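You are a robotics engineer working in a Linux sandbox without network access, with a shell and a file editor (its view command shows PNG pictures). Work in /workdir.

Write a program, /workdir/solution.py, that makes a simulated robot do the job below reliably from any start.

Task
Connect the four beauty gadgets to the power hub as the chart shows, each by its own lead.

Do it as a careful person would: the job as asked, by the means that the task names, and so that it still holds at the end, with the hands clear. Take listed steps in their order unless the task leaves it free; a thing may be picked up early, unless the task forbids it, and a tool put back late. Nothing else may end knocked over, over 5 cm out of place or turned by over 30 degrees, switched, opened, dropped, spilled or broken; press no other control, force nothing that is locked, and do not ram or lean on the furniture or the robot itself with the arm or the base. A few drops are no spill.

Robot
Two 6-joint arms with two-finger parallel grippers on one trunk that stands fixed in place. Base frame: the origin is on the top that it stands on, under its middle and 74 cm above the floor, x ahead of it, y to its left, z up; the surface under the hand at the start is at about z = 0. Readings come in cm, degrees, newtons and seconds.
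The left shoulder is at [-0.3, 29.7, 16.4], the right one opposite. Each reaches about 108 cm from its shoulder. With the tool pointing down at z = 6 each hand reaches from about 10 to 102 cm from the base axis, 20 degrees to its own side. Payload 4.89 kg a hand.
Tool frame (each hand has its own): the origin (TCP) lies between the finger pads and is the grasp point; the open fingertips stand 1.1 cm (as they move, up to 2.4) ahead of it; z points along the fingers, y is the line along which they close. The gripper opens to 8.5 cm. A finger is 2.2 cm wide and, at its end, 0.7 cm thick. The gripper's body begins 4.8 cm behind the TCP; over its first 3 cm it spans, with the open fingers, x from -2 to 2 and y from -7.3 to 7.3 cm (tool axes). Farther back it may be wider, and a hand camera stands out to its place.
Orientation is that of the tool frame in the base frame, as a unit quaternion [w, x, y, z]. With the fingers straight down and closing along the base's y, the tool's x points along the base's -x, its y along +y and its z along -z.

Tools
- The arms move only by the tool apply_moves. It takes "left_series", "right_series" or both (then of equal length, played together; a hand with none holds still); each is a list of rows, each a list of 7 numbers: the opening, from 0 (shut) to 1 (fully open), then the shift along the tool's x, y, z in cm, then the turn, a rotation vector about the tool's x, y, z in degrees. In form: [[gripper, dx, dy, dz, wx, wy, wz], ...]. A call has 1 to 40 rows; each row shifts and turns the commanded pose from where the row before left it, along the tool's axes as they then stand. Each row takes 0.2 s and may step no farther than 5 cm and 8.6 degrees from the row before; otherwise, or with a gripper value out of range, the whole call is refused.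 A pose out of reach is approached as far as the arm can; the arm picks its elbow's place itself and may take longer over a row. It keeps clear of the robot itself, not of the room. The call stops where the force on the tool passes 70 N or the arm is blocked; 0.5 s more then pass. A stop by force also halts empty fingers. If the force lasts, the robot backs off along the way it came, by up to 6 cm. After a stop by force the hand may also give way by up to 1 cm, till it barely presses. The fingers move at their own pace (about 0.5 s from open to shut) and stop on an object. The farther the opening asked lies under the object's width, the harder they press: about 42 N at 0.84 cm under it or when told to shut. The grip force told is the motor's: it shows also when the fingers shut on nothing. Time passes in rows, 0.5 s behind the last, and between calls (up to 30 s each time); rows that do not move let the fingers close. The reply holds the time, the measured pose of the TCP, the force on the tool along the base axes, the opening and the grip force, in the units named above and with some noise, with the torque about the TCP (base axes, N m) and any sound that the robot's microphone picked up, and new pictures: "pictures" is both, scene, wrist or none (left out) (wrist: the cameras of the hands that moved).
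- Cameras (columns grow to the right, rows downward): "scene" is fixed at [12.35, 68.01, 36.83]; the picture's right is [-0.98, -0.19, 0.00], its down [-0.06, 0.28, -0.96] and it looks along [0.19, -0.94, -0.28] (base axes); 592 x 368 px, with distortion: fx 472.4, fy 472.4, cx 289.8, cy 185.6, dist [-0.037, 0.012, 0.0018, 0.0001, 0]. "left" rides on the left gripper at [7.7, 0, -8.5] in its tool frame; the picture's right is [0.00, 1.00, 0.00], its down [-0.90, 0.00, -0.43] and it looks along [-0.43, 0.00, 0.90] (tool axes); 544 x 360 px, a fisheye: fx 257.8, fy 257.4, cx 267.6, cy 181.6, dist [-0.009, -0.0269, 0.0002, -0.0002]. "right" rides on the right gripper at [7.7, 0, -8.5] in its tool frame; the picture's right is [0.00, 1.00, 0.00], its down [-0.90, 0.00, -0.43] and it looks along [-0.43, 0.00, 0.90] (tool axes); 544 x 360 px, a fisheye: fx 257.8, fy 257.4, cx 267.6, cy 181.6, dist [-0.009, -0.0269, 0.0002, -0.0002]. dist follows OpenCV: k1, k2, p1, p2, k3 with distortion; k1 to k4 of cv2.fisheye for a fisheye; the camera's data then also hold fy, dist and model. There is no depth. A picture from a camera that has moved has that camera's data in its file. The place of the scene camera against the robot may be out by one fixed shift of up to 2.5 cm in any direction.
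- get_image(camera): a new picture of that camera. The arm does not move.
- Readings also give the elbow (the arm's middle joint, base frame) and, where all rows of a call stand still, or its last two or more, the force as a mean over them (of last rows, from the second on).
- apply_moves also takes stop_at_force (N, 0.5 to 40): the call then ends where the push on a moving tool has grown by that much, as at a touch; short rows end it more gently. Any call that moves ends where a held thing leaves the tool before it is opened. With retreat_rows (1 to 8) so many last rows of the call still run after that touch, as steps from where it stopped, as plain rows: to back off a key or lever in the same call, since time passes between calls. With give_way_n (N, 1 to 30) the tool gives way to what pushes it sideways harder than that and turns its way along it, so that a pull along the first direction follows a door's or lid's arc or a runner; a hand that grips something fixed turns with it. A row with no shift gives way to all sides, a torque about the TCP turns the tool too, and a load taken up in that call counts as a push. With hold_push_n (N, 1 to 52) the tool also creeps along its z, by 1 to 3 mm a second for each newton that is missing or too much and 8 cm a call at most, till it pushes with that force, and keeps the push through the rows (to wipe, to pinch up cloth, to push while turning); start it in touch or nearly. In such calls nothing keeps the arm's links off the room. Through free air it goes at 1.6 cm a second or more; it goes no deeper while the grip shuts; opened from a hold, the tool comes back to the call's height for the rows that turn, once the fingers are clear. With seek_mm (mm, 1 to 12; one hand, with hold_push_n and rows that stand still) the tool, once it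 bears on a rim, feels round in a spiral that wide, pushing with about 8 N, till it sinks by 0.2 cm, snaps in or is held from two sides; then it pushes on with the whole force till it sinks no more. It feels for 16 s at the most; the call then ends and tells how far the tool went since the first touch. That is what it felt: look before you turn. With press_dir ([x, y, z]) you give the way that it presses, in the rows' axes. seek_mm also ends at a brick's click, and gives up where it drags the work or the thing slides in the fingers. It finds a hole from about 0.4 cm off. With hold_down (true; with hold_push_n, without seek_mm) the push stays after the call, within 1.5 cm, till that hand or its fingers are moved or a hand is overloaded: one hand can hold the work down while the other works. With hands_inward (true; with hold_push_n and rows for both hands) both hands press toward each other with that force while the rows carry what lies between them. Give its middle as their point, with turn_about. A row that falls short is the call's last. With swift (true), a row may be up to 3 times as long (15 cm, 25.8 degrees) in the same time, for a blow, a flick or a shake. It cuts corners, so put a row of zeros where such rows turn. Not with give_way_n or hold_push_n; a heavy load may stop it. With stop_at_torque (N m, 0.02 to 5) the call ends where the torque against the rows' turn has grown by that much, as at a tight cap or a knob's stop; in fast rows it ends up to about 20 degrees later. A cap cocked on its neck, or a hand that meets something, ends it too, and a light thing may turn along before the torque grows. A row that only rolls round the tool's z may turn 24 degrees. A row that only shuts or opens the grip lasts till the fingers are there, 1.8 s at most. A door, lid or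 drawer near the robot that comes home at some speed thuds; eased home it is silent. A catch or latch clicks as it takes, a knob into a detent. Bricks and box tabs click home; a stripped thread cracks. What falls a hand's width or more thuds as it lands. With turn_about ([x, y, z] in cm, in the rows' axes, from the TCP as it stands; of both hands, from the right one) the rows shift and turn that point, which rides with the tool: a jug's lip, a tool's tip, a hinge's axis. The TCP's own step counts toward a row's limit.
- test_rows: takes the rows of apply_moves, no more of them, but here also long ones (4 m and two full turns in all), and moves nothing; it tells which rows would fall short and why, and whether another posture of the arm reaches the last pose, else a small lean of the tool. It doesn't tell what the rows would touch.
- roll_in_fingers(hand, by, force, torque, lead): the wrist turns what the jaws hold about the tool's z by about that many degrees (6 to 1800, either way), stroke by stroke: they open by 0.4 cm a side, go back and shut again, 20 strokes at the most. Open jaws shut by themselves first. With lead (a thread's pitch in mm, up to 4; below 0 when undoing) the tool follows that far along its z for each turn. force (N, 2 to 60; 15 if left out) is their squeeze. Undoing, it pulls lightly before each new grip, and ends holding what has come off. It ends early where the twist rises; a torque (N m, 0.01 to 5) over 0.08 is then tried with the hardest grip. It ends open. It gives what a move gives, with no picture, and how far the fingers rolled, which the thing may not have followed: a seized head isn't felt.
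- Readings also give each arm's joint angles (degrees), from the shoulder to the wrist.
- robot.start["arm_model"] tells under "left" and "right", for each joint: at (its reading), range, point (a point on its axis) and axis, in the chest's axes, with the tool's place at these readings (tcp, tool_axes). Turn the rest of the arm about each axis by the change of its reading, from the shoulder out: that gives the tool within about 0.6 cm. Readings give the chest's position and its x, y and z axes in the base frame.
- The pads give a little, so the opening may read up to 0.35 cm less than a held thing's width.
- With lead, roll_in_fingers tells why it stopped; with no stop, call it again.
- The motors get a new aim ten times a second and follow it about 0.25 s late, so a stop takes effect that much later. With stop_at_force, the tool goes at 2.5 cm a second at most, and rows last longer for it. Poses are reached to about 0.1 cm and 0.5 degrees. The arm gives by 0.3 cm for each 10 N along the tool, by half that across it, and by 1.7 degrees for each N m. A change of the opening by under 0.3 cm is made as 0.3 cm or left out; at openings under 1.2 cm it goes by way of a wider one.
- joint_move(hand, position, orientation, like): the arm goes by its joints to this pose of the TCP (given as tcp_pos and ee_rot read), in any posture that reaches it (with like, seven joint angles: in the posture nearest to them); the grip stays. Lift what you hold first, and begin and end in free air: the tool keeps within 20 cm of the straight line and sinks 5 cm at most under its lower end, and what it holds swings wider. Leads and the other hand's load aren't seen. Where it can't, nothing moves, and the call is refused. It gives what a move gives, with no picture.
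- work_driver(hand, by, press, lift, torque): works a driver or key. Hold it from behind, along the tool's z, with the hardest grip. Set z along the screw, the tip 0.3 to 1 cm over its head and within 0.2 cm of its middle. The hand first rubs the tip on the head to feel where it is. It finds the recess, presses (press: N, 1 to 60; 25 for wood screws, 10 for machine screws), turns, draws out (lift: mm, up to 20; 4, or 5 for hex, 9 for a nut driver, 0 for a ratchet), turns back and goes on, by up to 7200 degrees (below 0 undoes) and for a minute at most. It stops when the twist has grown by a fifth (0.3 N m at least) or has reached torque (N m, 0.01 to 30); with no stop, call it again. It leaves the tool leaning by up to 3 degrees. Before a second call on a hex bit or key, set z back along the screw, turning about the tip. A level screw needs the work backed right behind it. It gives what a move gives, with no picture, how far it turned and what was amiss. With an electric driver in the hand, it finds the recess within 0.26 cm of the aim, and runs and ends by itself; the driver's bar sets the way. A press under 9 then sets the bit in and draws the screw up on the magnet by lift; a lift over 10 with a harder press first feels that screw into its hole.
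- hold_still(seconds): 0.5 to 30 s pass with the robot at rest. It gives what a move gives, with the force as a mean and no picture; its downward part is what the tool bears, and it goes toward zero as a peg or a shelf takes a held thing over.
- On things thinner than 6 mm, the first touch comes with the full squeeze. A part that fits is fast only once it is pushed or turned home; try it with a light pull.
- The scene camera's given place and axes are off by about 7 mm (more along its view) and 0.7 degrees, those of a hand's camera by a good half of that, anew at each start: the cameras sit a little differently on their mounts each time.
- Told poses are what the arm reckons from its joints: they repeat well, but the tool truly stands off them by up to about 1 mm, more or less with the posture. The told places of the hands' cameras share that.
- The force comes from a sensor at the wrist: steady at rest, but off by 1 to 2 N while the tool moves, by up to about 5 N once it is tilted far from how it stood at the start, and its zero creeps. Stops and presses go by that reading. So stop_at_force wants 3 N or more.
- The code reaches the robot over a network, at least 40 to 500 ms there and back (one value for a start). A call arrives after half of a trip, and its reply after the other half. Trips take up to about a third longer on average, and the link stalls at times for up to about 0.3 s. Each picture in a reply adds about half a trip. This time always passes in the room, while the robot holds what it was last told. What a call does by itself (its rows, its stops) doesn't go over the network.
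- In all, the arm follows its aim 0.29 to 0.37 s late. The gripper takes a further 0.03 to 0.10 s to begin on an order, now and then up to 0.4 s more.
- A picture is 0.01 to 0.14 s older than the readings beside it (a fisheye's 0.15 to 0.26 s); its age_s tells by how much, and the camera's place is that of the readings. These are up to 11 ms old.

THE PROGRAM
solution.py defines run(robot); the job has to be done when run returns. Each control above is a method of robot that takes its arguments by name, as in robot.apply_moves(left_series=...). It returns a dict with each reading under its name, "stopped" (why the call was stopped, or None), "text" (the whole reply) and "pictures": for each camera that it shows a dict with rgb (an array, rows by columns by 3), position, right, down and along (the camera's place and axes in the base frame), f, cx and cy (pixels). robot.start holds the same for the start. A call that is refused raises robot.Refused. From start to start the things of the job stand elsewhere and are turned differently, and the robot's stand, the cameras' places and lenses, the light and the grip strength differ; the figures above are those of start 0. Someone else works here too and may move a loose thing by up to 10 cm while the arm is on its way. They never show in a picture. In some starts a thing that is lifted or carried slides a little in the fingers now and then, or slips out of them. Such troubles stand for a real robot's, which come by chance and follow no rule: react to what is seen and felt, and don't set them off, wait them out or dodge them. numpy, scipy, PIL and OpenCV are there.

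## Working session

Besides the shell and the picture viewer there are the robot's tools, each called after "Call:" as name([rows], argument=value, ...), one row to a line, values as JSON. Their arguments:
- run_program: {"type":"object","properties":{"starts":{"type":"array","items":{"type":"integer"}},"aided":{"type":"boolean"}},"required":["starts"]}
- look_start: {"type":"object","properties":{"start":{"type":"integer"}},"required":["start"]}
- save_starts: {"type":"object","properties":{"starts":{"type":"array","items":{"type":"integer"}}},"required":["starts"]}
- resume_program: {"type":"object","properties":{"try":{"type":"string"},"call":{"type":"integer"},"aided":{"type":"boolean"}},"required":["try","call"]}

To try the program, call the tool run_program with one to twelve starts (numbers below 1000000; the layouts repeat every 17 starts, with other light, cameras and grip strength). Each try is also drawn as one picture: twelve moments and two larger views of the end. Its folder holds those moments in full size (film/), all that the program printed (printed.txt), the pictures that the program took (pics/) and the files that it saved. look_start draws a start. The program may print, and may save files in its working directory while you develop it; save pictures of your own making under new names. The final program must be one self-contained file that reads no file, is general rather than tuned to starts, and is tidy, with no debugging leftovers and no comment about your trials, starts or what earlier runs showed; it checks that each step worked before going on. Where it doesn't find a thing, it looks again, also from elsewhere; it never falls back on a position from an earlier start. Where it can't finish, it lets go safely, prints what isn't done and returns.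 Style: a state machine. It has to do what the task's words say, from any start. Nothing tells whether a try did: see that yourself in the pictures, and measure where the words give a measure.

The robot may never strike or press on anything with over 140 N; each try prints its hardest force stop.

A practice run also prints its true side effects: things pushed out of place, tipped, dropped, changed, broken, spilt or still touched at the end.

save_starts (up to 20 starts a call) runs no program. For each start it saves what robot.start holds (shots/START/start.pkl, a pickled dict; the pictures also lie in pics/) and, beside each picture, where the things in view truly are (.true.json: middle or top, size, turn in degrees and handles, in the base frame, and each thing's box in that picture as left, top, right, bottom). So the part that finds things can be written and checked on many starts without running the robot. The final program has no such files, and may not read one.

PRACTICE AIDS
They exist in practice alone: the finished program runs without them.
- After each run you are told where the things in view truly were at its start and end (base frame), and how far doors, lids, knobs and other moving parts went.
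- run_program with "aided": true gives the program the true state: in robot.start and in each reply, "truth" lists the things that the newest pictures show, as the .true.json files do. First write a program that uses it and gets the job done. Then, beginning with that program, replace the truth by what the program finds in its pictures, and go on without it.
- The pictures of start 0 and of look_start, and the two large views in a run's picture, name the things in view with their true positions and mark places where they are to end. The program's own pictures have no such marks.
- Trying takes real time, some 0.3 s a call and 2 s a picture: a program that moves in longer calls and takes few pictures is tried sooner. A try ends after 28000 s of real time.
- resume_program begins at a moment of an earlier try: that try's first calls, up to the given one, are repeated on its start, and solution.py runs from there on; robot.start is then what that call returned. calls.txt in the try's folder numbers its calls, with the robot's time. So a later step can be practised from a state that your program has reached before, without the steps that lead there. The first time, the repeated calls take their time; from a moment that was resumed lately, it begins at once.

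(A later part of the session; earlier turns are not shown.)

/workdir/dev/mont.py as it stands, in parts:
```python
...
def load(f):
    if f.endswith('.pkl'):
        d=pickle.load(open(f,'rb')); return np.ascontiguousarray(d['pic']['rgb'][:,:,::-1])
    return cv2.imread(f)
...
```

View /workdir/view/a.png

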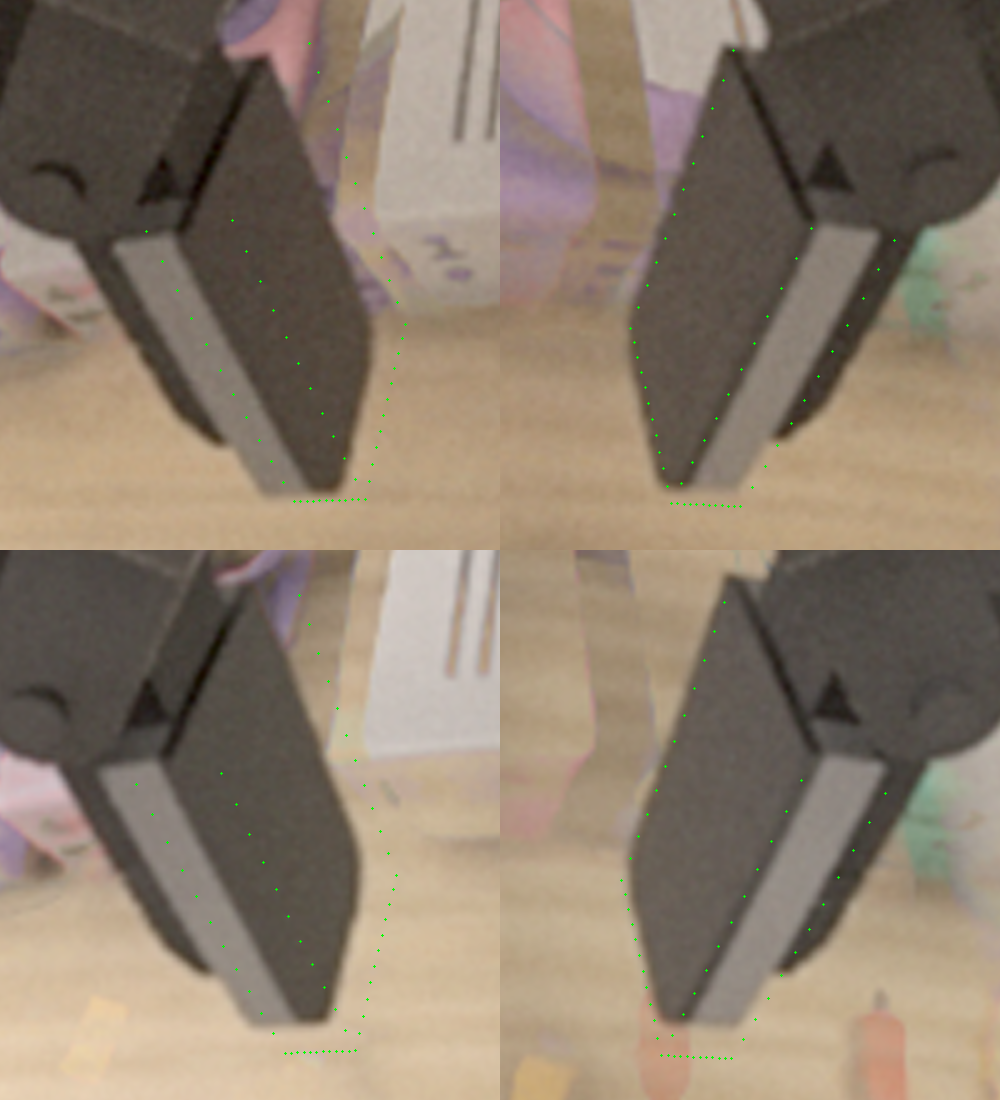

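```bash
cd /workdir; mkdir -p src
cat > src/10_camera.py <<'EOF'
# ---------------------------------------------------------------- geometry and pictures

DOWN = np.diag([-1.0, 1.0, -1.0])
UP = np.array([0.0, 0.0, 1.0])


def attitude(yaw, pitch=0.0, roll=0.0):
    """Axes of a thing whose x points `yaw` degrees to the left and `pitch` degrees upward."""
    return Rotation.from_euler("ZYX", [yaw, -pitch, roll], degrees=True).as_matrix()


def tool_axes(yaw, lean):
    """Tool axes with the fingers down, leaning `lean` degrees toward the heading `yaw`."""
    return attitude(yaw, lean) @ DOWN


def heading(yaw):
    return attitude(yaw)[:, 0]


def yaw_of(direction):
    return float(np.degrees(np.arctan2(direction[1], direction[0])))


def wrap(angle):
    return (angle + 180.0) % 360.0 - 180.0


def turned(rotvec):
    return Rotation.from_rotvec(rotvec).as_matrix()


def rotvec_of(axes):
    return Rotation.from_matrix(axes).as_rotvec()


def axes_of(quaternion):
    return Rotation.from_quat(np.roll(quaternion, -1)).as_matrix()


def blur(image, sigma):
    return cv2.GaussianBlur(image, (0, 0), sigma)


def sample(image, pixels):
    """The image's values at sub-pixel places, given as a rows x columns x 2 array."""
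    pixels = pixels.astype(np.float32)
    return cv2.remap(image, pixels[..., 0], pixels[..., 1], cv2.INTER_LINEAR)


def picture_axes(picture):
    left, _, right = np.linalg.svd(np.column_stack([picture[k] for k in ("right", "down", "along")]))
    return left @ right


class Mount:
    """Where the hand's camera sits in the tool frame: as told, and as found by calibration."""

    def __init__(self, reading, side):
        axes, picture = axes_of(reading[side + "_ee_rot"]), reading["pictures"][side]
        self.told_place = axes.T @ (np.asarray(picture["position"]) - reading[side + "_tcp_pos"])
        self.told_axes = axes.T @ picture_axes(picture)
        self.error = np.zeros(6)

    def pose(self):
        return self.told_place + self.error[:3], self.told_axes @ turned(np.radians(self.error[3:]))


class View:
    """A picture of the hand's fisheye camera, with the tool's pose at that moment."""

    def __init__(self, picture, mount, opening):
        self.rgb = np.asarray(picture["rgb"], np.float32)
        self.focal = np.array([picture["f"], picture["fy"]])
        self.middle = np.array([picture["cx"], picture["cy"]])
        self.dist = np.asarray(picture["dist"], float)
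        self.mount, self.opening = mount, opening
        self.axes = picture_axes(picture) @ mount.told_axes.T
        self.tcp = np.asarray(picture["position"]) - self.axes @ mount.told_place

    def eye(self):
        return self.tcp + self.axes @ self.mount.pose()[0]

    def bent(self, angle):
        k, square = self.dist, angle * angle
        return angle * (1 + square * (k[0] + square * (k[1] + square * (k[2] + square * k[3]))))

    def project_tool(self, points):
        place, axes = self.mount.pose()
        seen = (np.asarray(points) - place) @ axes
        radius = np.hypot(seen[..., 0], seen[..., 1]) + 1e-9
        angle = np.minimum(np.arctan2(radius, seen[..., 2]), 1.4)
        return seen[..., :2] * (self.bent(angle) / radius)[..., None] * self.focal + self.middle

    def project(self, points):
        return self.project_tool((np.asarray(points) - self.tcp) @ self.axes)

    def ray(self, pixels):
        flat = (np.asarray(pixels, float) - self.middle) / self.focal
        radius = np.linalg.norm(flat, axis=-1, keepdims=True) + 1e-9
        angle = radius
        for _ in range(8):
            angle = angle + radius - self.bent(angle)
        seen = np.concatenate([flat / radius * np.sin(angle), np.cos(angle)], -1)
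        return seen @ (self.axes @ self.mount.pose()[1]).T

    def at_height(self, pixels, height):
        ray, eye = self.ray(pixels), self.eye()
        return eye + ray * ((height - eye[2]) / ray[..., 2:])


# ---------------------------------------------------------------- calibration on the fingertips

def fingertip_edges(opening):
    """Points on the edges of the open pads (tool frame), and beside each a point on its brighter side."""
    inner = opening / 2
    half, tip = FINGER_HALF_WIDTH, OPEN_TIP
    edges = [((-half, inner, tip - 0.3), (-half, inner, tip - 2.0), (0, -1, 0), 8),
             ((-half + 0.3, inner, tip), (half - 0.3, inner, tip), (0, -1, 0), 8),
             ((half, inner + 0.1, tip), (half, inner + 0.3, tip), (0, 0, 1), 6),
             ((half, inner + PAD_RUBBER, tip - 0.3), (half, inner + PAD_RUBBER, tip - 3.3), (0, 1, 0), 10),
             ((half, inner + PAD_THICK, tip - 1.0), (half, inner + PAD_THICK, tip - 3.3), (0, -1, 0), 10)]
    points, ahead, bright = [], [], []
    for mirror in (np.array([1, 1, 1]), np.array([1, -1, 1])):
        for start, end, side, count in edges:
            line = np.linspace(start, end, count)
            points.append(line * mirror)
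            ahead.append((line + 0.02 * np.subtract(end, start)) * mirror)
            bright.append((line + 0.05 * np.array(side)) * mirror)
    return np.vstack(points), np.vstack(ahead), np.vstack(bright)


def calibrate(views):
    """Corrects the camera's mount so that the open fingertips show where they are. Returns the misfit (px)."""
    view, mount = views[0], views[0].mount
    grey = np.median([v.rgb.mean(2) for v in views], axis=0).astype(np.float32)
    points, ahead, bright = fingertip_edges(view.opening)
    mount.error = np.zeros(6)
    pixels = view.project_tool(points)
    normal = (view.project_tool(ahead) - pixels) @ np.array([[0.0, 1.0], [-1.0, 0.0]])
    normal /= np.linalg.norm(normal, axis=1, keepdims=True)
    normal *= np.sign(np.sum(normal * (view.project_tool(bright) - pixels), 1))[:, None]

    def slopes(image, places):
        return sample(image, places + 0.7 * normal) - sample(image, places - 0.7 * normal)

    def placed(error):
        mount.error = np.asarray(error, float)
        return view.project_tool(points)

    soft, steps = blur(np.log(grey + 10), 1.3), np.arange(-0.9, 0.91, 0.1)
    trials = [(x, y, z, 0, 0, 0) for x in steps for y in steps for z in steps]
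    scores = np.clip(slopes(soft, np.array([placed(t) for t in trials])), -0.12, 0.12).sum(1)
    error = np.array(trials[int(np.argmax(scores))], float)
    sharp, reach = blur(grey, 0.6), np.linspace(-2.5, 2.5, 21)
    for _ in range(3):
        pixels = placed(error)
        slope = slopes(sharp, pixels + reach[:, None, None] * normal)
        weight = np.maximum(slope - 0.5 * np.maximum(slope.max(0), 0), 1e-6)
        found = pixels + normal * ((weight * reach[:, None]).sum(0) / weight.sum(0))[:, None]

        def misfit(e):
            return np.concatenate([np.sum((placed(e) - found) * normal, 1), e[:3] / 0.5, e[3:] / 0.3])

        error = least_squares(misfit, error, loss="soft_l1", f_scale=0.4).x
    return float(np.median(np.abs(misfit(error)[:-6])))
EOF
cat > src/00_head.py <<'EOF'
"""Connects the four beauty gadgets to the power hub as the chart shows."""
import cv2
import numpy as np
from scipy import ndimage
from scipy.optimize import least_squares
from scipy.spatial.transform import Rotation

# The gripper (cm).
FINGER_HALF_WIDTH = 1.1
PAD_RUBBER = 0.36
PAD_THICK = 0.75
OPEN_TIP = 1.1
SHUT_TIP = 2.4
FULL_OPENING = 8.5
EOF
cat > dev/lib.py <<'EOF'
import glob,pickle,json,sys,re
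for _f in sorted(glob.glob('/workdir/src/*.py')): exec(compile(open(_f).read(),_f,'exec'))
DATA=sorted(glob.glob('/workdir/runs/00[89]_start*'))
def start_no(d): return int(re.search(r'start(\d+)',d).group(1))
def mount_of(d):
    return Mount(pickle.load(open(f'/workdir/shots/{start_no(d)%17}/start.pkl','rb')),'left')
def loadv(d,n,m):
    p=pickle.load(open(f'{d}/{n}.pkl','rb')); return View(p['pic'],m,p['last']['left_width'])
def truth(d): return pickle.load(open(d+'/truth.pkl','rb'))
def bgr(a): return np.clip(a,0,255).astype(np.uint8)[:,:,::-1].copy()
EOF
cat > dev/t2.py <<'EOF'
exec(open('dev/lib.py').read())
import time
def true_sockets(d):
    T={t['name']:t for t in truth(d)}; out=[]
    for n,offs in [('power hub',(5.4,1.8,-1.8,-5.4)),('nail drill',(0,)),('lit mirror',(0,)),('wax warmer',(0,)),('brush washer',(0,))]:
        if n in T and T[n]['yaw']==-90:
            c=T[n]['centre']
            out+=[(n,np.array([c[0]-5,c[1]+o,2.85])) for o in offs]
    return out
def centroid(v,P):
    u,w=np.meshgrid(np.arange(-1.1,1.11,0.05),np.arange(-0.75,0.76,0.05))
    for it in range(3):
        G=P+np.stack([0*u,u,w],-1); g=sample(v.rgb.mean(2),v.project(G))
        bg=np.percentile(g,70); a=np.clip((bg-g)/(bg-g.min())-0.4,0,None)
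        P=(G*a[...,None]).sum((0,1))/a.sum()
    return P
if __name__=='__main__':
  for d in DATA:
    m=mount_of(d); t=time.time()
    vs=[loadv(d,f'top{i}',m) for i in range(3)]
    r=calibrate(vs); t=time.time()-t
    es=[]
    for i in range(3):
        v=loadv(d,f'front{i}',m)
        for n,P in true_sockets(d):
            if abs(P[1]-v.tcp[1])<13: es.append(centroid(v,P)-P)
    es=np.array(es)
    print(start_no(d),np.round(m.error,2),round(r,2),round(t,1),len(es),np.round(np.median(es,0)[1:],2),np.round(es.std(0)[1:],2))
EOF
python3 dev/t2.py
```

```text
17 [-0.15 -0.11  0.22  0.12  0.06  0.21] 1.28 0.2 9 [-0.   -0.32] [0.06 0.02]
18 [-0.05 -0.26  0.73  0.25 -0.01 -0.52] 1.01 0.2 9 [ 0.  -0.3] [0.07 0.03]
19 [ 0.33  0.41  0.05  0.12 -0.03 -0.25] 0.79 0.2 8 [ 0.06 -0.3 ] [0.07 0.01]
20 [0.08 0.16 0.09 0.13 0.05 0.06] 0.79 0.2 9 [ 0.03 -0.35] [0.08 0.01]
21 [-0.13 -0.18  0.45  0.23 -0.01 -0.03] 0.93 0.2 7 [-0.01 -0.09] [0.02 0.02]
22 [ 0.25  0.13  0.41  0.23 -0.   -0.14] 0.85 0.2 9 [-0.01 -0.01] [0.09 0.04]
23 [ 0.46 -0.09 -0.06  0.11 -0.03 -0.01] 0.76 0.2 9 [ 0.06 -0.14] [0.04 0.02]
24 [-0.05 -0.06 -0.39  0.07 -0.01  0.06] 0.74 0.2 9 [ 0.1  -0.44] [0.09 0.02]
25 [ 0.15 -0.11  0.04  0.12 -0.   -0.15] 0.83 0.2 9 [-0.01 -0.34] [0.07 0.03]
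26 [0.08 0.17 0.33 0.14 0.07 0.02] 0.94 0.2 9 [-0.1  -0.32] [0.09 0.03]
27 [-0.49 -0.26  0.65  0.17  0.07  0.24] 1.23 0.2 9 [-0.1  -0.19] [0.04 0.01]
28 [-0.22 -0.04 -0.18  0.13 -0.02 -0.26] 0.88 0.2 8 [-0.04 -0.42] [0.09 0.04]
29 [ 0.16 -0.07  0.72  0.14  0.03 -0.03] 0.91 0.2 6 [-0.13 -0.45] [0.06 0.02]
30 [-0.13 -0.49  0.43  0.18  0.    0.28] 0.85 0.2 9 [-0.02 -0.09] [0.04 0.02]
31 [-0.21 -0.24 -0.2   0.12 -0.01  0.01] 0.88 0.2 9 [-0.05 -0.29] [0.07 0.01]
```

```bash
cd /workdir; cat > dev/t3.py <<'EOF'
exec(open('dev/lib.py').read())
np.set_printoptions(precision=2,suppress=True,linewidth=200)
tiles=[]
for d in DATA:
    m=mount_of(d); vs=[loadv(d,f'top{i}',m) for i in range(3)]; calibrate(vs)
    T=[t for t in truth(d) if 'plug' in t['name']]
    row={}
    for t in T:
        v=min(vs,key=lambda v:abs(v.tcp[1]-t['centre'][1]))
        tab=np.median(v.rgb[40:200,140:400].reshape(-1,3),0)
        c=sample(blur(v.rgb,1),v.project(np.array(t['centre'])+[0,0,.4])[None,None])[0,0]
        row[t['name'][:-5]]=c/tab
    print(start_no(d),tab,*[f'{k} {row[k]}' for k in sorted(row)])
    for i in range(3):
        v=loadv(d,f'near{i}',m); t=min(T,key=lambda t:np.linalg.norm(np.array(t['centre'])[:2]-v.tcp[:2]))
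        A=attitude(t['yaw']+90); u,w=np.meshgrid(np.arange(-1.8,1.8,0.025),np.arange(3,-4,-0.025))
        G=np.array(t['centre'])+np.stack([w,-u,0*u],-1)@A.T
        tiles.append(bgr(sample(v.rgb,v.project(G))))
cv2.imwrite('view/a.png',np.vstack([np.hstack(tiles[i:i+12]) for i in (0,12,24)]))
EOF
python3 dev/t3.py
```

```text
17 [160. 124.  85.] black [0.35 0.38 0.49] blue [0.32 0.54 1.24] red [1.05 0.45 0.54] yellow [1.04 0.95 0.31]
18 [118.  99.  76.] black [0.27 0.3  0.35] blue [0.36 0.58 1.25] red [0.91 0.34 0.41] yellow [1.18 1.09 0.46]
19 [185. 159. 124.] black [0.34 0.37 0.48] blue [0.45 0.68 1.37] red [1.   0.39 0.45] yellow [1.05 0.97 0.36]
20 [140. 119.  89.] black [0.32 0.36 0.47] blue [0.34 0.55 1.2 ] red [0.79 0.31 0.37] yellow [1.08 1.01 0.41]
21 [186. 153. 115.] black [0.49 0.53 0.65] blue [0.43 0.59 1.19] red [0.96 0.46 0.51] yellow [0.93 0.85 0.3 ]
22 [218. 179. 133.] black [0.4  0.44 0.55] blue [0.4  0.64 1.39] red [1.02 0.42 0.5 ] yellow [1.16 1.15 0.47]
23 [141. 119.  87.] black [0.27 0.31 0.39] blue [0.31 0.55 1.27] red [0.91 0.37 0.43] yellow [1.24 1.18 0.43]
24 [149. 120.  91.] black [0.4  0.43 0.5 ] blue [0.34 0.54 1.15] red [0.94 0.38 0.45] yellow [1.05 0.97 0.35]
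25 [144. 113.  83.] black [0.43 0.47 0.59] blue [0.44 0.7  1.5 ] red [0.93 0.37 0.43] yellow [1.01 0.93 0.33]
26 [203. 165. 117.] black [0.41 0.42 0.49] blue [0.33 0.53 1.15] red [0.79 0.38 0.44] yellow [1.09 1.03 0.5 ]
27 [153. 129. 102.] black [0.46 0.48 0.57] blue [0.36 0.56 1.18] red [1.01 0.49 0.56] yellow [0.98 0.89 0.31]
28 [156. 132. 100.] black [0.37 0.39 0.46] blue [0.41 0.66 1.42] red [1.04 0.49 0.57] yellow [1.37 1.3  0.7 ]
29 [134. 112.  84.] black [0.39 0.42 0.52] blue [0.44 0.66 1.34] red [0.9  0.36 0.43] yellow [0.92 0.83 0.24]
30 [211. 175. 137.] black [0.35 0.39 0.5 ] blue [0.41 0.65 1.37] red [0.93 0.4  0.46] yellow [0.95 0.88 0.34]
31 [126. 107.  82.] black [0.29 0.34 0.43] blue [0.38 0.6  1.32] red [0.99 0.37 0.45] yellow [1.11 1.01 0.32]
```

View /workdir/view/a.png

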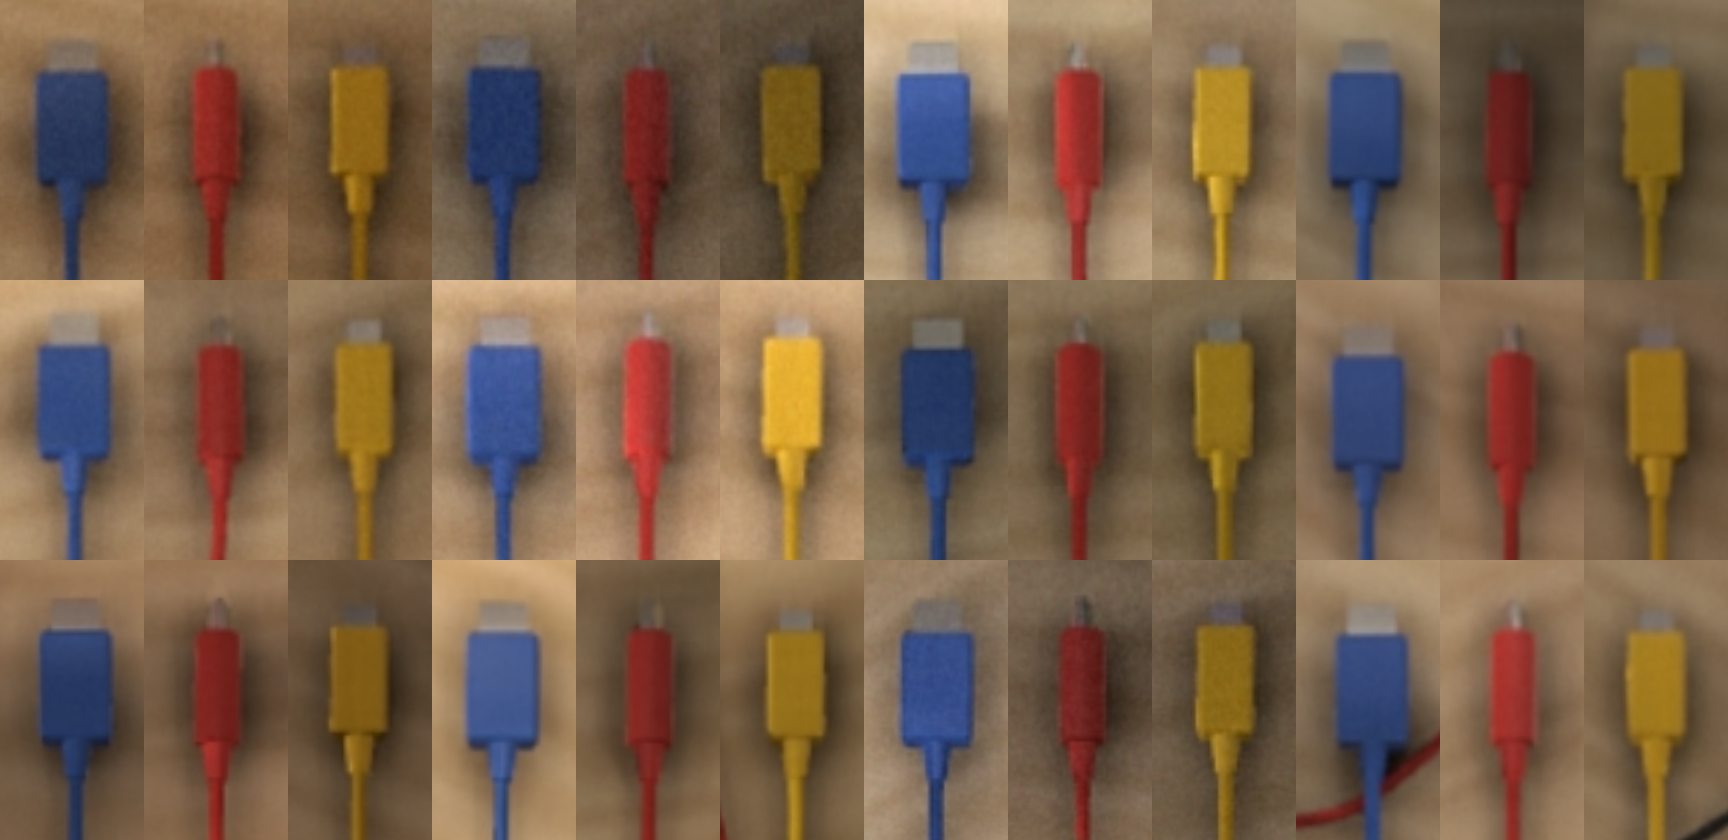

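```bash
cd /workdir && ls && ls dev src runs && cat src/00_head.py src/10_camera.py
```

```text
dev
pics
runs
shots
solution.py
src
start0
view
dev:
base0.py
base1.py
cam0.py
lib.py
mont.py
t1.py
t2.py
t3.py

runs:
002_start12
003_start0
004_start0
005_start0
006_start0
007_start0
008_start17
008_start18
008_start19
008_start20
008_start21
008_start22
008_start23
008_start24
008_start25
009_start26
009_start27
009_start28
009_start29
009_start30
009_start31

src:
00_head.py
10_camera.py
"""Connects the four beauty gadgets to the power hub as the chart shows."""
import cv2
import numpy as np
from scipy import ndimage
from scipy.optimize import least_squares
from scipy.spatial.transform import Rotation

# The gripper (cm).
FINGER_HALF_WIDTH = 1.1
PAD_RUBBER = 0.36
PAD_THICK = 0.75
OPEN_TIP = 1.1
SHUT_TIP = 2.4
FULL_OPENING = 8.5
# ---------------------------------------------------------------- geometry and pictures

DOWN = np.diag([-1.0, 1.0, -1.0])
UP = np.array([0.0, 0.0, 1.0])


def attitude(yaw, pitch=0.0, roll=0.0):
    """Axes of a thing whose x points `yaw` degrees to the left and `pitch` degrees upward."""
    return Rotation.from_euler("ZYX", [yaw, -pitch, roll], degrees=True).as_matrix()


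def tool_axes(yaw, lean):
    """Tool axes with the fingers down, leaning `lean` degrees toward the heading `yaw`."""
    return attitude(yaw, lean) @ DOWN


def heading(yaw):
    return attitude(yaw)[:, 0]


def yaw_of(direction):
    return float(np.degrees(np.arctan2(direction[1], direction[0])))


def wrap(angle):
    return (angle + 180.0) % 360.0 - 180.0


def turned(rotvec):
    return Rotation.from_rotvec(rotvec).as_matrix()


def rotvec_of(axes):
    return Rotation.from_matrix(axes).as_rotvec()


def axes_of(quaternion):
    return Rotation.from_quat(np.roll(quaternion, -1)).as_matrix()


def blur(image, sigma):
    return cv2.GaussianBlur(image, (0, 0), sigma)


def sample(image, pixels):
    """The image's values at sub-pixel places, given as a rows x columns x 2 array."""
    pixels = pixels.astype(np.float32)
    return cv2.remap(image, pixels[..., 0], pixels[..., 1], cv2.INTER_LINEAR)


def picture_axes(picture):
    left, _, right = np.linalg.svd(np.column_stack([picture[k] for k in ("right", "down", "along")]))
    return left @ right


class Mount:
    """Where the hand's camera sits in the tool frame: as told, and as found by calibration."""

    def __init__(self, reading, side):
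        axes, picture = axes_of(reading[side + "_ee_rot"]), reading["pictures"][side]
        self.told_place = axes.T @ (np.asarray(picture["position"]) - reading[side + "_tcp_pos"])
        self.told_axes = axes.T @ picture_axes(picture)
        self.error = np.zeros(6)

    def pose(self):
        return self.told_place + self.error[:3], self.told_axes @ turned(np.radians(self.error[3:]))


class View:
    """A picture of the hand's fisheye camera, with the tool's pose at that moment."""

    def __init__(self, picture, mount, opening):
        self.rgb = np.asarray(picture["rgb"], np.float32)
        self.focal = np.array([picture["f"], picture["fy"]])
        self.middle = np.array([picture["cx"], picture["cy"]])
        self.dist = np.asarray(picture["dist"], float)
        self.mount, self.opening = mount, opening
        self.axes = picture_axes(picture) @ mount.told_axes.T
        self.tcp = np.asarray(picture["position"]) - self.axes @ mount.told_place

    def eye(self):
        return self.tcp + self.axes @ self.mount.pose()[0]

    def bent(self, angle):
        k, square = self.dist, angle * angle
        return angle * (1 + square * (k[0] + square * (k[1] + square * (k[2] + square * k[3]))))

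    def project_tool(self, points):
        place, axes = self.mount.pose()
        seen = (np.asarray(points) - place) @ axes
        radius = np.hypot(seen[..., 0], seen[..., 1]) + 1e-9
        angle = np.minimum(np.arctan2(radius, seen[..., 2]), 1.4)
        return seen[..., :2] * (self.bent(angle) / radius)[..., None] * self.focal + self.middle

    def project(self, points):
        return self.project_tool((np.asarray(points) - self.tcp) @ self.axes)

    def ray(self, pixels):
        flat = (np.asarray(pixels, float) - self.middle) / self.focal
        radius = np.linalg.norm(flat, axis=-1, keepdims=True) + 1e-9
        angle = radius
        for _ in range(8):
            angle = angle + radius - self.bent(angle)
        seen = np.concatenate([flat / radius * np.sin(angle), np.cos(angle)], -1)
        return seen @ (self.axes @ self.mount.pose()[1]).T

    def at_height(self, pixels, height):
        ray, eye = self.ray(pixels), self.eye()
        return eye + ray * ((height - eye[2]) / ray[..., 2:])


# ---------------------------------------------------------------- calibration on the fingertips

def fingertip_edges(opening):
    """Points on the edges of the open pads (tool frame), and beside each a point on its brighter side."""
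    inner = opening / 2
    half, tip = FINGER_HALF_WIDTH, OPEN_TIP
    edges = [((-half, inner, tip - 0.3), (-half, inner, tip - 2.0), (0, -1, 0), 8),
             ((-half + 0.3, inner, tip), (half - 0.3, inner, tip), (0, -1, 0), 8),
             ((half, inner + 0.1, tip), (half, inner + 0.3, tip), (0, 0, 1), 6),
             ((half, inner + PAD_RUBBER, tip - 0.3), (half, inner + PAD_RUBBER, tip - 3.3), (0, 1, 0), 10),
             ((half, inner + PAD_THICK, tip - 1.0), (half, inner + PAD_THICK, tip - 3.3), (0, -1, 0), 10)]
    points, ahead, bright = [], [], []
    for mirror in (np.array([1, 1, 1]), np.array([1, -1, 1])):
        for start, end, side, count in edges:
            line = np.linspace(start, end, count)
            points.append(line * mirror)
            ahead.append((line + 0.02 * np.subtract(end, start)) * mirror)
            bright.append((line + 0.05 * np.array(side)) * mirror)
    return np.vstack(points), np.vstack(ahead), np.vstack(bright)


def calibrate(views):
    """Corrects the camera's mount so that the open fingertips show where they are. Returns the misfit (px)."""
    view, mount = views[0], views[0].mount
    grey = np.median([v.rgb.mean(2) for v in views], axis=0).astype(np.float32)
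    points, ahead, bright = fingertip_edges(view.opening)
    mount.error = np.zeros(6)
    pixels = view.project_tool(points)
    normal = (view.project_tool(ahead) - pixels) @ np.array([[0.0, 1.0], [-1.0, 0.0]])
    normal /= np.linalg.norm(normal, axis=1, keepdims=True)
    normal *= np.sign(np.sum(normal * (view.project_tool(bright) - pixels), 1))[:, None]

    def slopes(image, places):
        return sample(image, places + 0.7 * normal) - sample(image, places - 0.7 * normal)

    def placed(error):
        mount.error = np.asarray(error, float)
        return view.project_tool(points)

    soft, steps = blur(np.log(grey + 10), 1.3), np.arange(-0.9, 0.91, 0.1)
    trials = [(x, y, z, 0, 0, 0) for x in steps for y in steps for z in steps]
    scores = np.clip(slopes(soft, np.array([placed(t) for t in trials])), -0.12, 0.12).sum(1)
    error = np.array(trials[int(np.argmax(scores))], float)
    sharp, reach = blur(grey, 0.6), np.linspace(-2.5, 2.5, 21)
    for _ in range(3):
        pixels = placed(error)
        slope = slopes(sharp, pixels + reach[:, None, None] * normal)
        weight = np.maximum(slope - 0.5 * np.maximum(slope.max(0), 0), 1e-6)
        found = pixels + normal * ((weight * reach[:, None]).sum(0) / weight.sum(0))[:, None]

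        def misfit(e):
            return np.concatenate([np.sum((placed(e) - found) * normal, 1), e[:3] / 0.5, e[3:] / 0.3])

        error = least_squares(misfit, error, loss="soft_l1", f_scale=0.4).x
    return float(np.median(np.abs(misfit(error)[:-6])))
```

```bash
cd /workdir && cat dev/lib.py dev/t2.py dev/base1.py dev/mont.py && cat solution.py
```

```text
import glob,pickle,json,sys,re
for _f in sorted(glob.glob('/workdir/src/*.py')): exec(compile(open(_f).read(),_f,'exec'))
DATA=sorted(glob.glob('/workdir/runs/00[89]_start*'))
def start_no(d): return int(re.search(r'start(\d+)',d).group(1))
def mount_of(d):
    return Mount(pickle.load(open(f'/workdir/shots/{start_no(d)%17}/start.pkl','rb')),'left')
def loadv(d,n,m):
    p=pickle.load(open(f'{d}/{n}.pkl','rb')); return View(p['pic'],m,p['last']['left_width'])
def truth(d): return pickle.load(open(d+'/truth.pkl','rb'))
def bgr(a): return np.clip(a,0,255).astype(np.uint8)[:,:,::-1].copy()
exec(open('dev/lib.py').read())
import time
def true_sockets(d):
    T={t['name']:t for t in truth(d)}; out=[]
    for n,offs in [('power hub',(5.4,1.8,-1.8,-5.4)),('nail drill',(0,)),('lit mirror',(0,)),('wax warmer',(0,)),('brush washer',(0,))]:
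        if n in T and T[n]['yaw']==-90:
            c=T[n]['centre']
            out+=[(n,np.array([c[0]-5,c[1]+o,2.85])) for o in offs]
    return out
def centroid(v,P):
    u,w=np.meshgrid(np.arange(-1.1,1.11,0.05),np.arange(-0.75,0.76,0.05))
    for it in range(3):
        G=P+np.stack([0*u,u,w],-1); g=sample(v.rgb.mean(2),v.project(G))
        bg=np.percentile(g,70); a=np.clip((bg-g)/(bg-g.min())-0.4,0,None)
        P=(G*a[...,None]).sum((0,1))/a.sum()
    return P
if __name__=='__main__':
  for d in DATA:
    m=mount_of(d); t=time.time()
    vs=[loadv(d,f'top{i}',m) for i in range(3)]
    r=calibrate(vs); t=time.time()-t
    es=[]
    for i in range(3):
        v=loadv(d,f'front{i}',m)
        for n,P in true_sockets(d):
            if abs(P[1]-v.tcp[1])<13: es.append(centroid(v,P)-P)
    es=np.array(es)
    print(start_no(d),np.round(m.error,2),round(r,2),round(t,1),len(es),np.round(np.median(es,0)[1:],2),np.round(es.std(0)[1:],2))
import numpy as np, cv2, pickle, time
from scipy.spatial.transform import Rotation as Rot

def quat_R(q): return Rot.from_quat([q[1],q[2],q[3],q[0]]).as_matrix()
DOWN=np.array([[-1,0,0],[0,1,0],[0,0,-1.]])
def tool_R(yaw,pitch,roll=0):
    return Rot.from_euler('ZYX',[yaw,-pitch,roll],degrees=True).as_matrix()@DOWN
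def extra(o): return [l[:90] for l in o['text'].split('\n') if not any(l.startswith(p) for p in ('time_s','left_','right_','chest','left joints','right joints','stopped in'))]
class Hand:
    def __init__(s,robot,name):
        s.r=robot; s.h=name; s.g=1.; s.o=robot.start; s.p,s.R=s.meas()
    def meas(s): return np.array(s.o[s.h+'_tcp_pos'],float),quat_R(s.o[s.h+'_ee_rot'])
    def force(s): return np.array(s.o[s.h+'_wrist_force'])
    def move(s,p,R=None,g=None,step=4.,turn=8.,free=True,still=0,**kw):
        if g is not None: s.g=g
        if R is None: R=s.R
        p=np.array(p,float); p0,R0=s.p,s.R
        rv=Rot.from_matrix(R0.T@R).as_rotvec()
        n=int(max(1,np.ceil(np.linalg.norm(p-p0)/step),np.ceil(np.degrees(np.linalg.norm(rv))/turn)))
        rows=[];Rk=R0
        for k in range(n):
            rows.append([s.g,*map(float,Rk.T@(p-p0)/n),*map(float,np.degrees(rv)/n)])
            Rk=Rk@Rot.from_rotvec(rv/n).as_matrix()
        rows+=[[s.g,0,0,0,0,0,0]]*still
        s.o=s.r.apply_moves(**{s.h+'_series':rows},**kw)
        pm,Rm=s.meas()
        if s.o['stopped'] and "row's line" in s.o['stopped']:
            d=(p-p0)/max(1e-9,np.linalg.norm(p-p0)); s.p=p0+d*((pm-p0)@d); s.R=R
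        elif s.o['stopped'] or 'out of reach' in s.o['text']: s.p,s.R=pm,Rm; print('RESYNC',s.o['stopped'],extra(s.o))
        elif free:
            s.p=p+0.3*(pm-p); s.R=R@Rot.from_rotvec(0.3*Rot.from_matrix(R.T@Rm).as_rotvec()).as_matrix()
        else: s.p,s.R=p,R
        return s.o
    def snap(s,name):
        o=s.r.get_image(camera=s.h)
        pickle.dump({'pic':o['pictures'][s.h],'last':{k:v for k,v in s.o.items() if k!='pictures'},'o':{k:v for k,v in o.items() if k!='pictures'}},open(name+'.pkl','wb'))
        return o
def fk(robot,h,q):
    m=robot.start['arm_model'][h]
    R=np.eye(3);t=np.zeros(3);pts=[]
    for i in range(7):
        a=np.array(m['axis'][i]);p=np.array(m['point'][i]); pts.append(R@p+t)
        Ri=Rot.from_rotvec(a*np.radians(q[i]-m['at'][i])).as_matrix()
        t=t+R@(p-Ri@p); R=R@Ri
    c=np.array(robot.start['chest position'])
    return R@np.array(m['tcp'])+t+c, R@np.array(m['tool_axes']).T, np.array(pts)+c
def wxyz(R):
    q=Rot.from_matrix(R).as_quat(); return [float(q[3]),*map(float,q[:3])]
def test(hand,p,R):
    rv=Rot.from_matrix(hand.R.T@R).as_rotvec()
    return hand.r.test_rows(**{hand.h+'_series':[[hand.g,*map(float,hand.R.T@(np.array(p)-hand.p)),*map(float,np.degrees(rv))]]})
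import sys,cv2,pickle,numpy as np
def load(f):
    if f.endswith('.pkl'):
        d=pickle.load(open(f,'rb')); return np.ascontiguousarray(d['pic']['rgb'][:,:,::-1])
    return cv2.imread(f)
def mont(ims,out,cols=2,s=1.7,rot=True,names=None):
    ims=[cv2.resize(im[::-1,::-1] if rot else im,None,fx=s,fy=s,interpolation=cv2.INTER_CUBIC) for im in ims]
    H=max(i.shape[0] for i in ims);W=max(i.shape[1] for i in ims)
    rows=-(-len(ims)//cols)
    o=np.zeros((rows*H,cols*W,3),np.uint8)
    for k,im in enumerate(ims):
        r,c=divmod(k,cols); o[r*H:r*H+im.shape[0],c*W:c*W+im.shape[1]]=im
        if names: cv2.putText(o,names[k],(c*W+3,r*H+16),0,0.5,(0,255,255),1)
    cv2.imwrite(out,o)
if __name__=='__main__':
    out,cols,s=sys.argv[1],int(sys.argv[2]),float(sys.argv[3])
    mont([load(f) for f in sys.argv[4:]],out,cols,s,names=[f.split('/')[-1] for f in sys.argv[4:]])
import numpy as np, cv2, pickle, time
from scipy.spatial.transform import Rotation as Rot

def quat_R(q): return Rot.from_quat([q[1],q[2],q[3],q[0]]).as_matrix()
DOWN=np.array([[-1,0,0],[0,1,0],[0,0,-1.]])
def tool_R(yaw,pitch,roll=0):
    return Rot.from_euler('ZYX',[yaw,-pitch,roll],degrees=True).as_matrix()@DOWN
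def extra(o): return [l[:90] for l in o['text'].split('\n') if not any(l.startswith(p) for p in ('time_s','left_','right_','chest','left joints','right joints','stopped in'))]
class Hand:
    def __init__(s,robot,name):
        s.r=robot; s.h=name; s.g=1.; s.o=robot.start; s.p,s.R=s.meas()
    def meas(s): return np.array(s.o[s.h+'_tcp_pos'],float),quat_R(s.o[s.h+'_ee_rot'])
    def force(s): return np.array(s.o[s.h+'_wrist_force'])
    def move(s,p,R=None,g=None,step=4.,turn=8.,free=True,still=0,**kw):
        if g is not None: s.g=g
        if R is None: R=s.R
        p=np.array(p,float); p0,R0=s.p,s.R
        rv=Rot.from_matrix(R0.T@R).as_rotvec()
        n=int(max(1,np.ceil(np.linalg.norm(p-p0)/step),np.ceil(np.degrees(np.linalg.norm(rv))/turn)))
        rows=[];Rk=R0
        for k in range(n):
            rows.append([s.g,*map(float,Rk.T@(p-p0)/n),*map(float,np.degrees(rv)/n)])
            Rk=Rk@Rot.from_rotvec(rv/n).as_matrix()
        rows+=[[s.g,0,0,0,0,0,0]]*still
        s.o=s.r.apply_moves(**{s.h+'_series':rows},**kw)
        pm,Rm=s.meas()
        if s.o['stopped'] and "row's line" in s.o['stopped']:
            d=(p-p0)/max(1e-9,np.linalg.norm(p-p0)); s.p=p0+d*((pm-p0)@d); s.R=R
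        elif s.o['stopped'] or 'out of reach' in s.o['text']: s.p,s.R=pm,Rm; print('RESYNC',s.o['stopped'],extra(s.o))
        elif free:
            s.p=p+0.3*(pm-p); s.R=R@Rot.from_rotvec(0.3*Rot.from_matrix(R.T@Rm).as_rotvec()).as_matrix()
        else: s.p,s.R=p,R
        return s.o
    def snap(s,name):
        o=s.r.get_image(camera=s.h)
        pickle.dump({'pic':o['pictures'][s.h],'last':{k:v for k,v in s.o.items() if k!='pictures'},'o':{k:v for k,v in o.items() if k!='pictures'}},open(name+'.pkl','wb'))
        return o
def fk(robot,h,q):
    m=robot.start['arm_model'][h]
    R=np.eye(3);t=np.zeros(3);pts=[]
    for i in range(7):
        a=np.array(m['axis'][i]);p=np.array(m['point'][i]); pts.append(R@p+t)
        Ri=Rot.from_rotvec(a*np.radians(q[i]-m['at'][i])).as_matrix()
        t=t+R@(p-Ri@p); R=R@Ri
    c=np.array(robot.start['chest position'])
    return R@np.array(m['tcp'])+t+c, R@np.array(m['tool_axes']).T, np.array(pts)+c
def wxyz(R):
    q=Rot.from_matrix(R).as_quat(); return [float(q[3]),*map(float,q[:3])]
def test(hand,p,R):
    rv=Rot.from_matrix(hand.R.T@R).as_rotvec()
    return hand.r.test_rows(**{hand.h+'_series':[[hand.g,*map(float,hand.R.T@(np.array(p)-hand.p)),*map(float,np.degrees(rv))]]})
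def run(robot):
    L=Hand(robot,'left'); Rr=Hand(robot,'right')
    L.move([32,10,32],tool_R(0,0))
    Rr.move([42,Rr.p[1],45])
    q=[15,-5,0,45,100,90,0]
    p,R,pts=fk(robot,'right',q)
    o=robot.joint_move(hand='right',position=[float(v) for v in p],orientation=wxyz(R),like=[float(v) for v in q]); print(extra(o))
    truth={}
    def snap(n):
        time.sleep(0.2)
        o=L.snap(n)
        for t in o['truth']: truth[(t['name'],tuple(t['centre']))]=t
    for i,y in enumerate((10,-12,-34)):
        L.move([33,y,22],tool_R(0,-20)); snap(f'top{i}')
    for i,y in enumerate((-34,-12,10)):
        L.move([30,y,15],tool_R(0,22)); snap(f'front{i}')
    plugs=[t for t in truth.values() if 'plug' in t['name']]
    rng=np.random.default_rng(int(abs(robot.start['pictures']['scene']['cx'])*10))
    for i,k in enumerate(rng.choice(len(plugs),3,replace=False)):
        t=plugs[k]; R=tool_R(t['yaw']+90,-5)
        L.move(np.array(t['centre'])*[1,1,0]+[0,0,9],R,g=0.35); snap(f'near{i}')
    print(extra(L.o))
    pickle.dump(list(truth.values()),open('truth.pkl','wb'))
```

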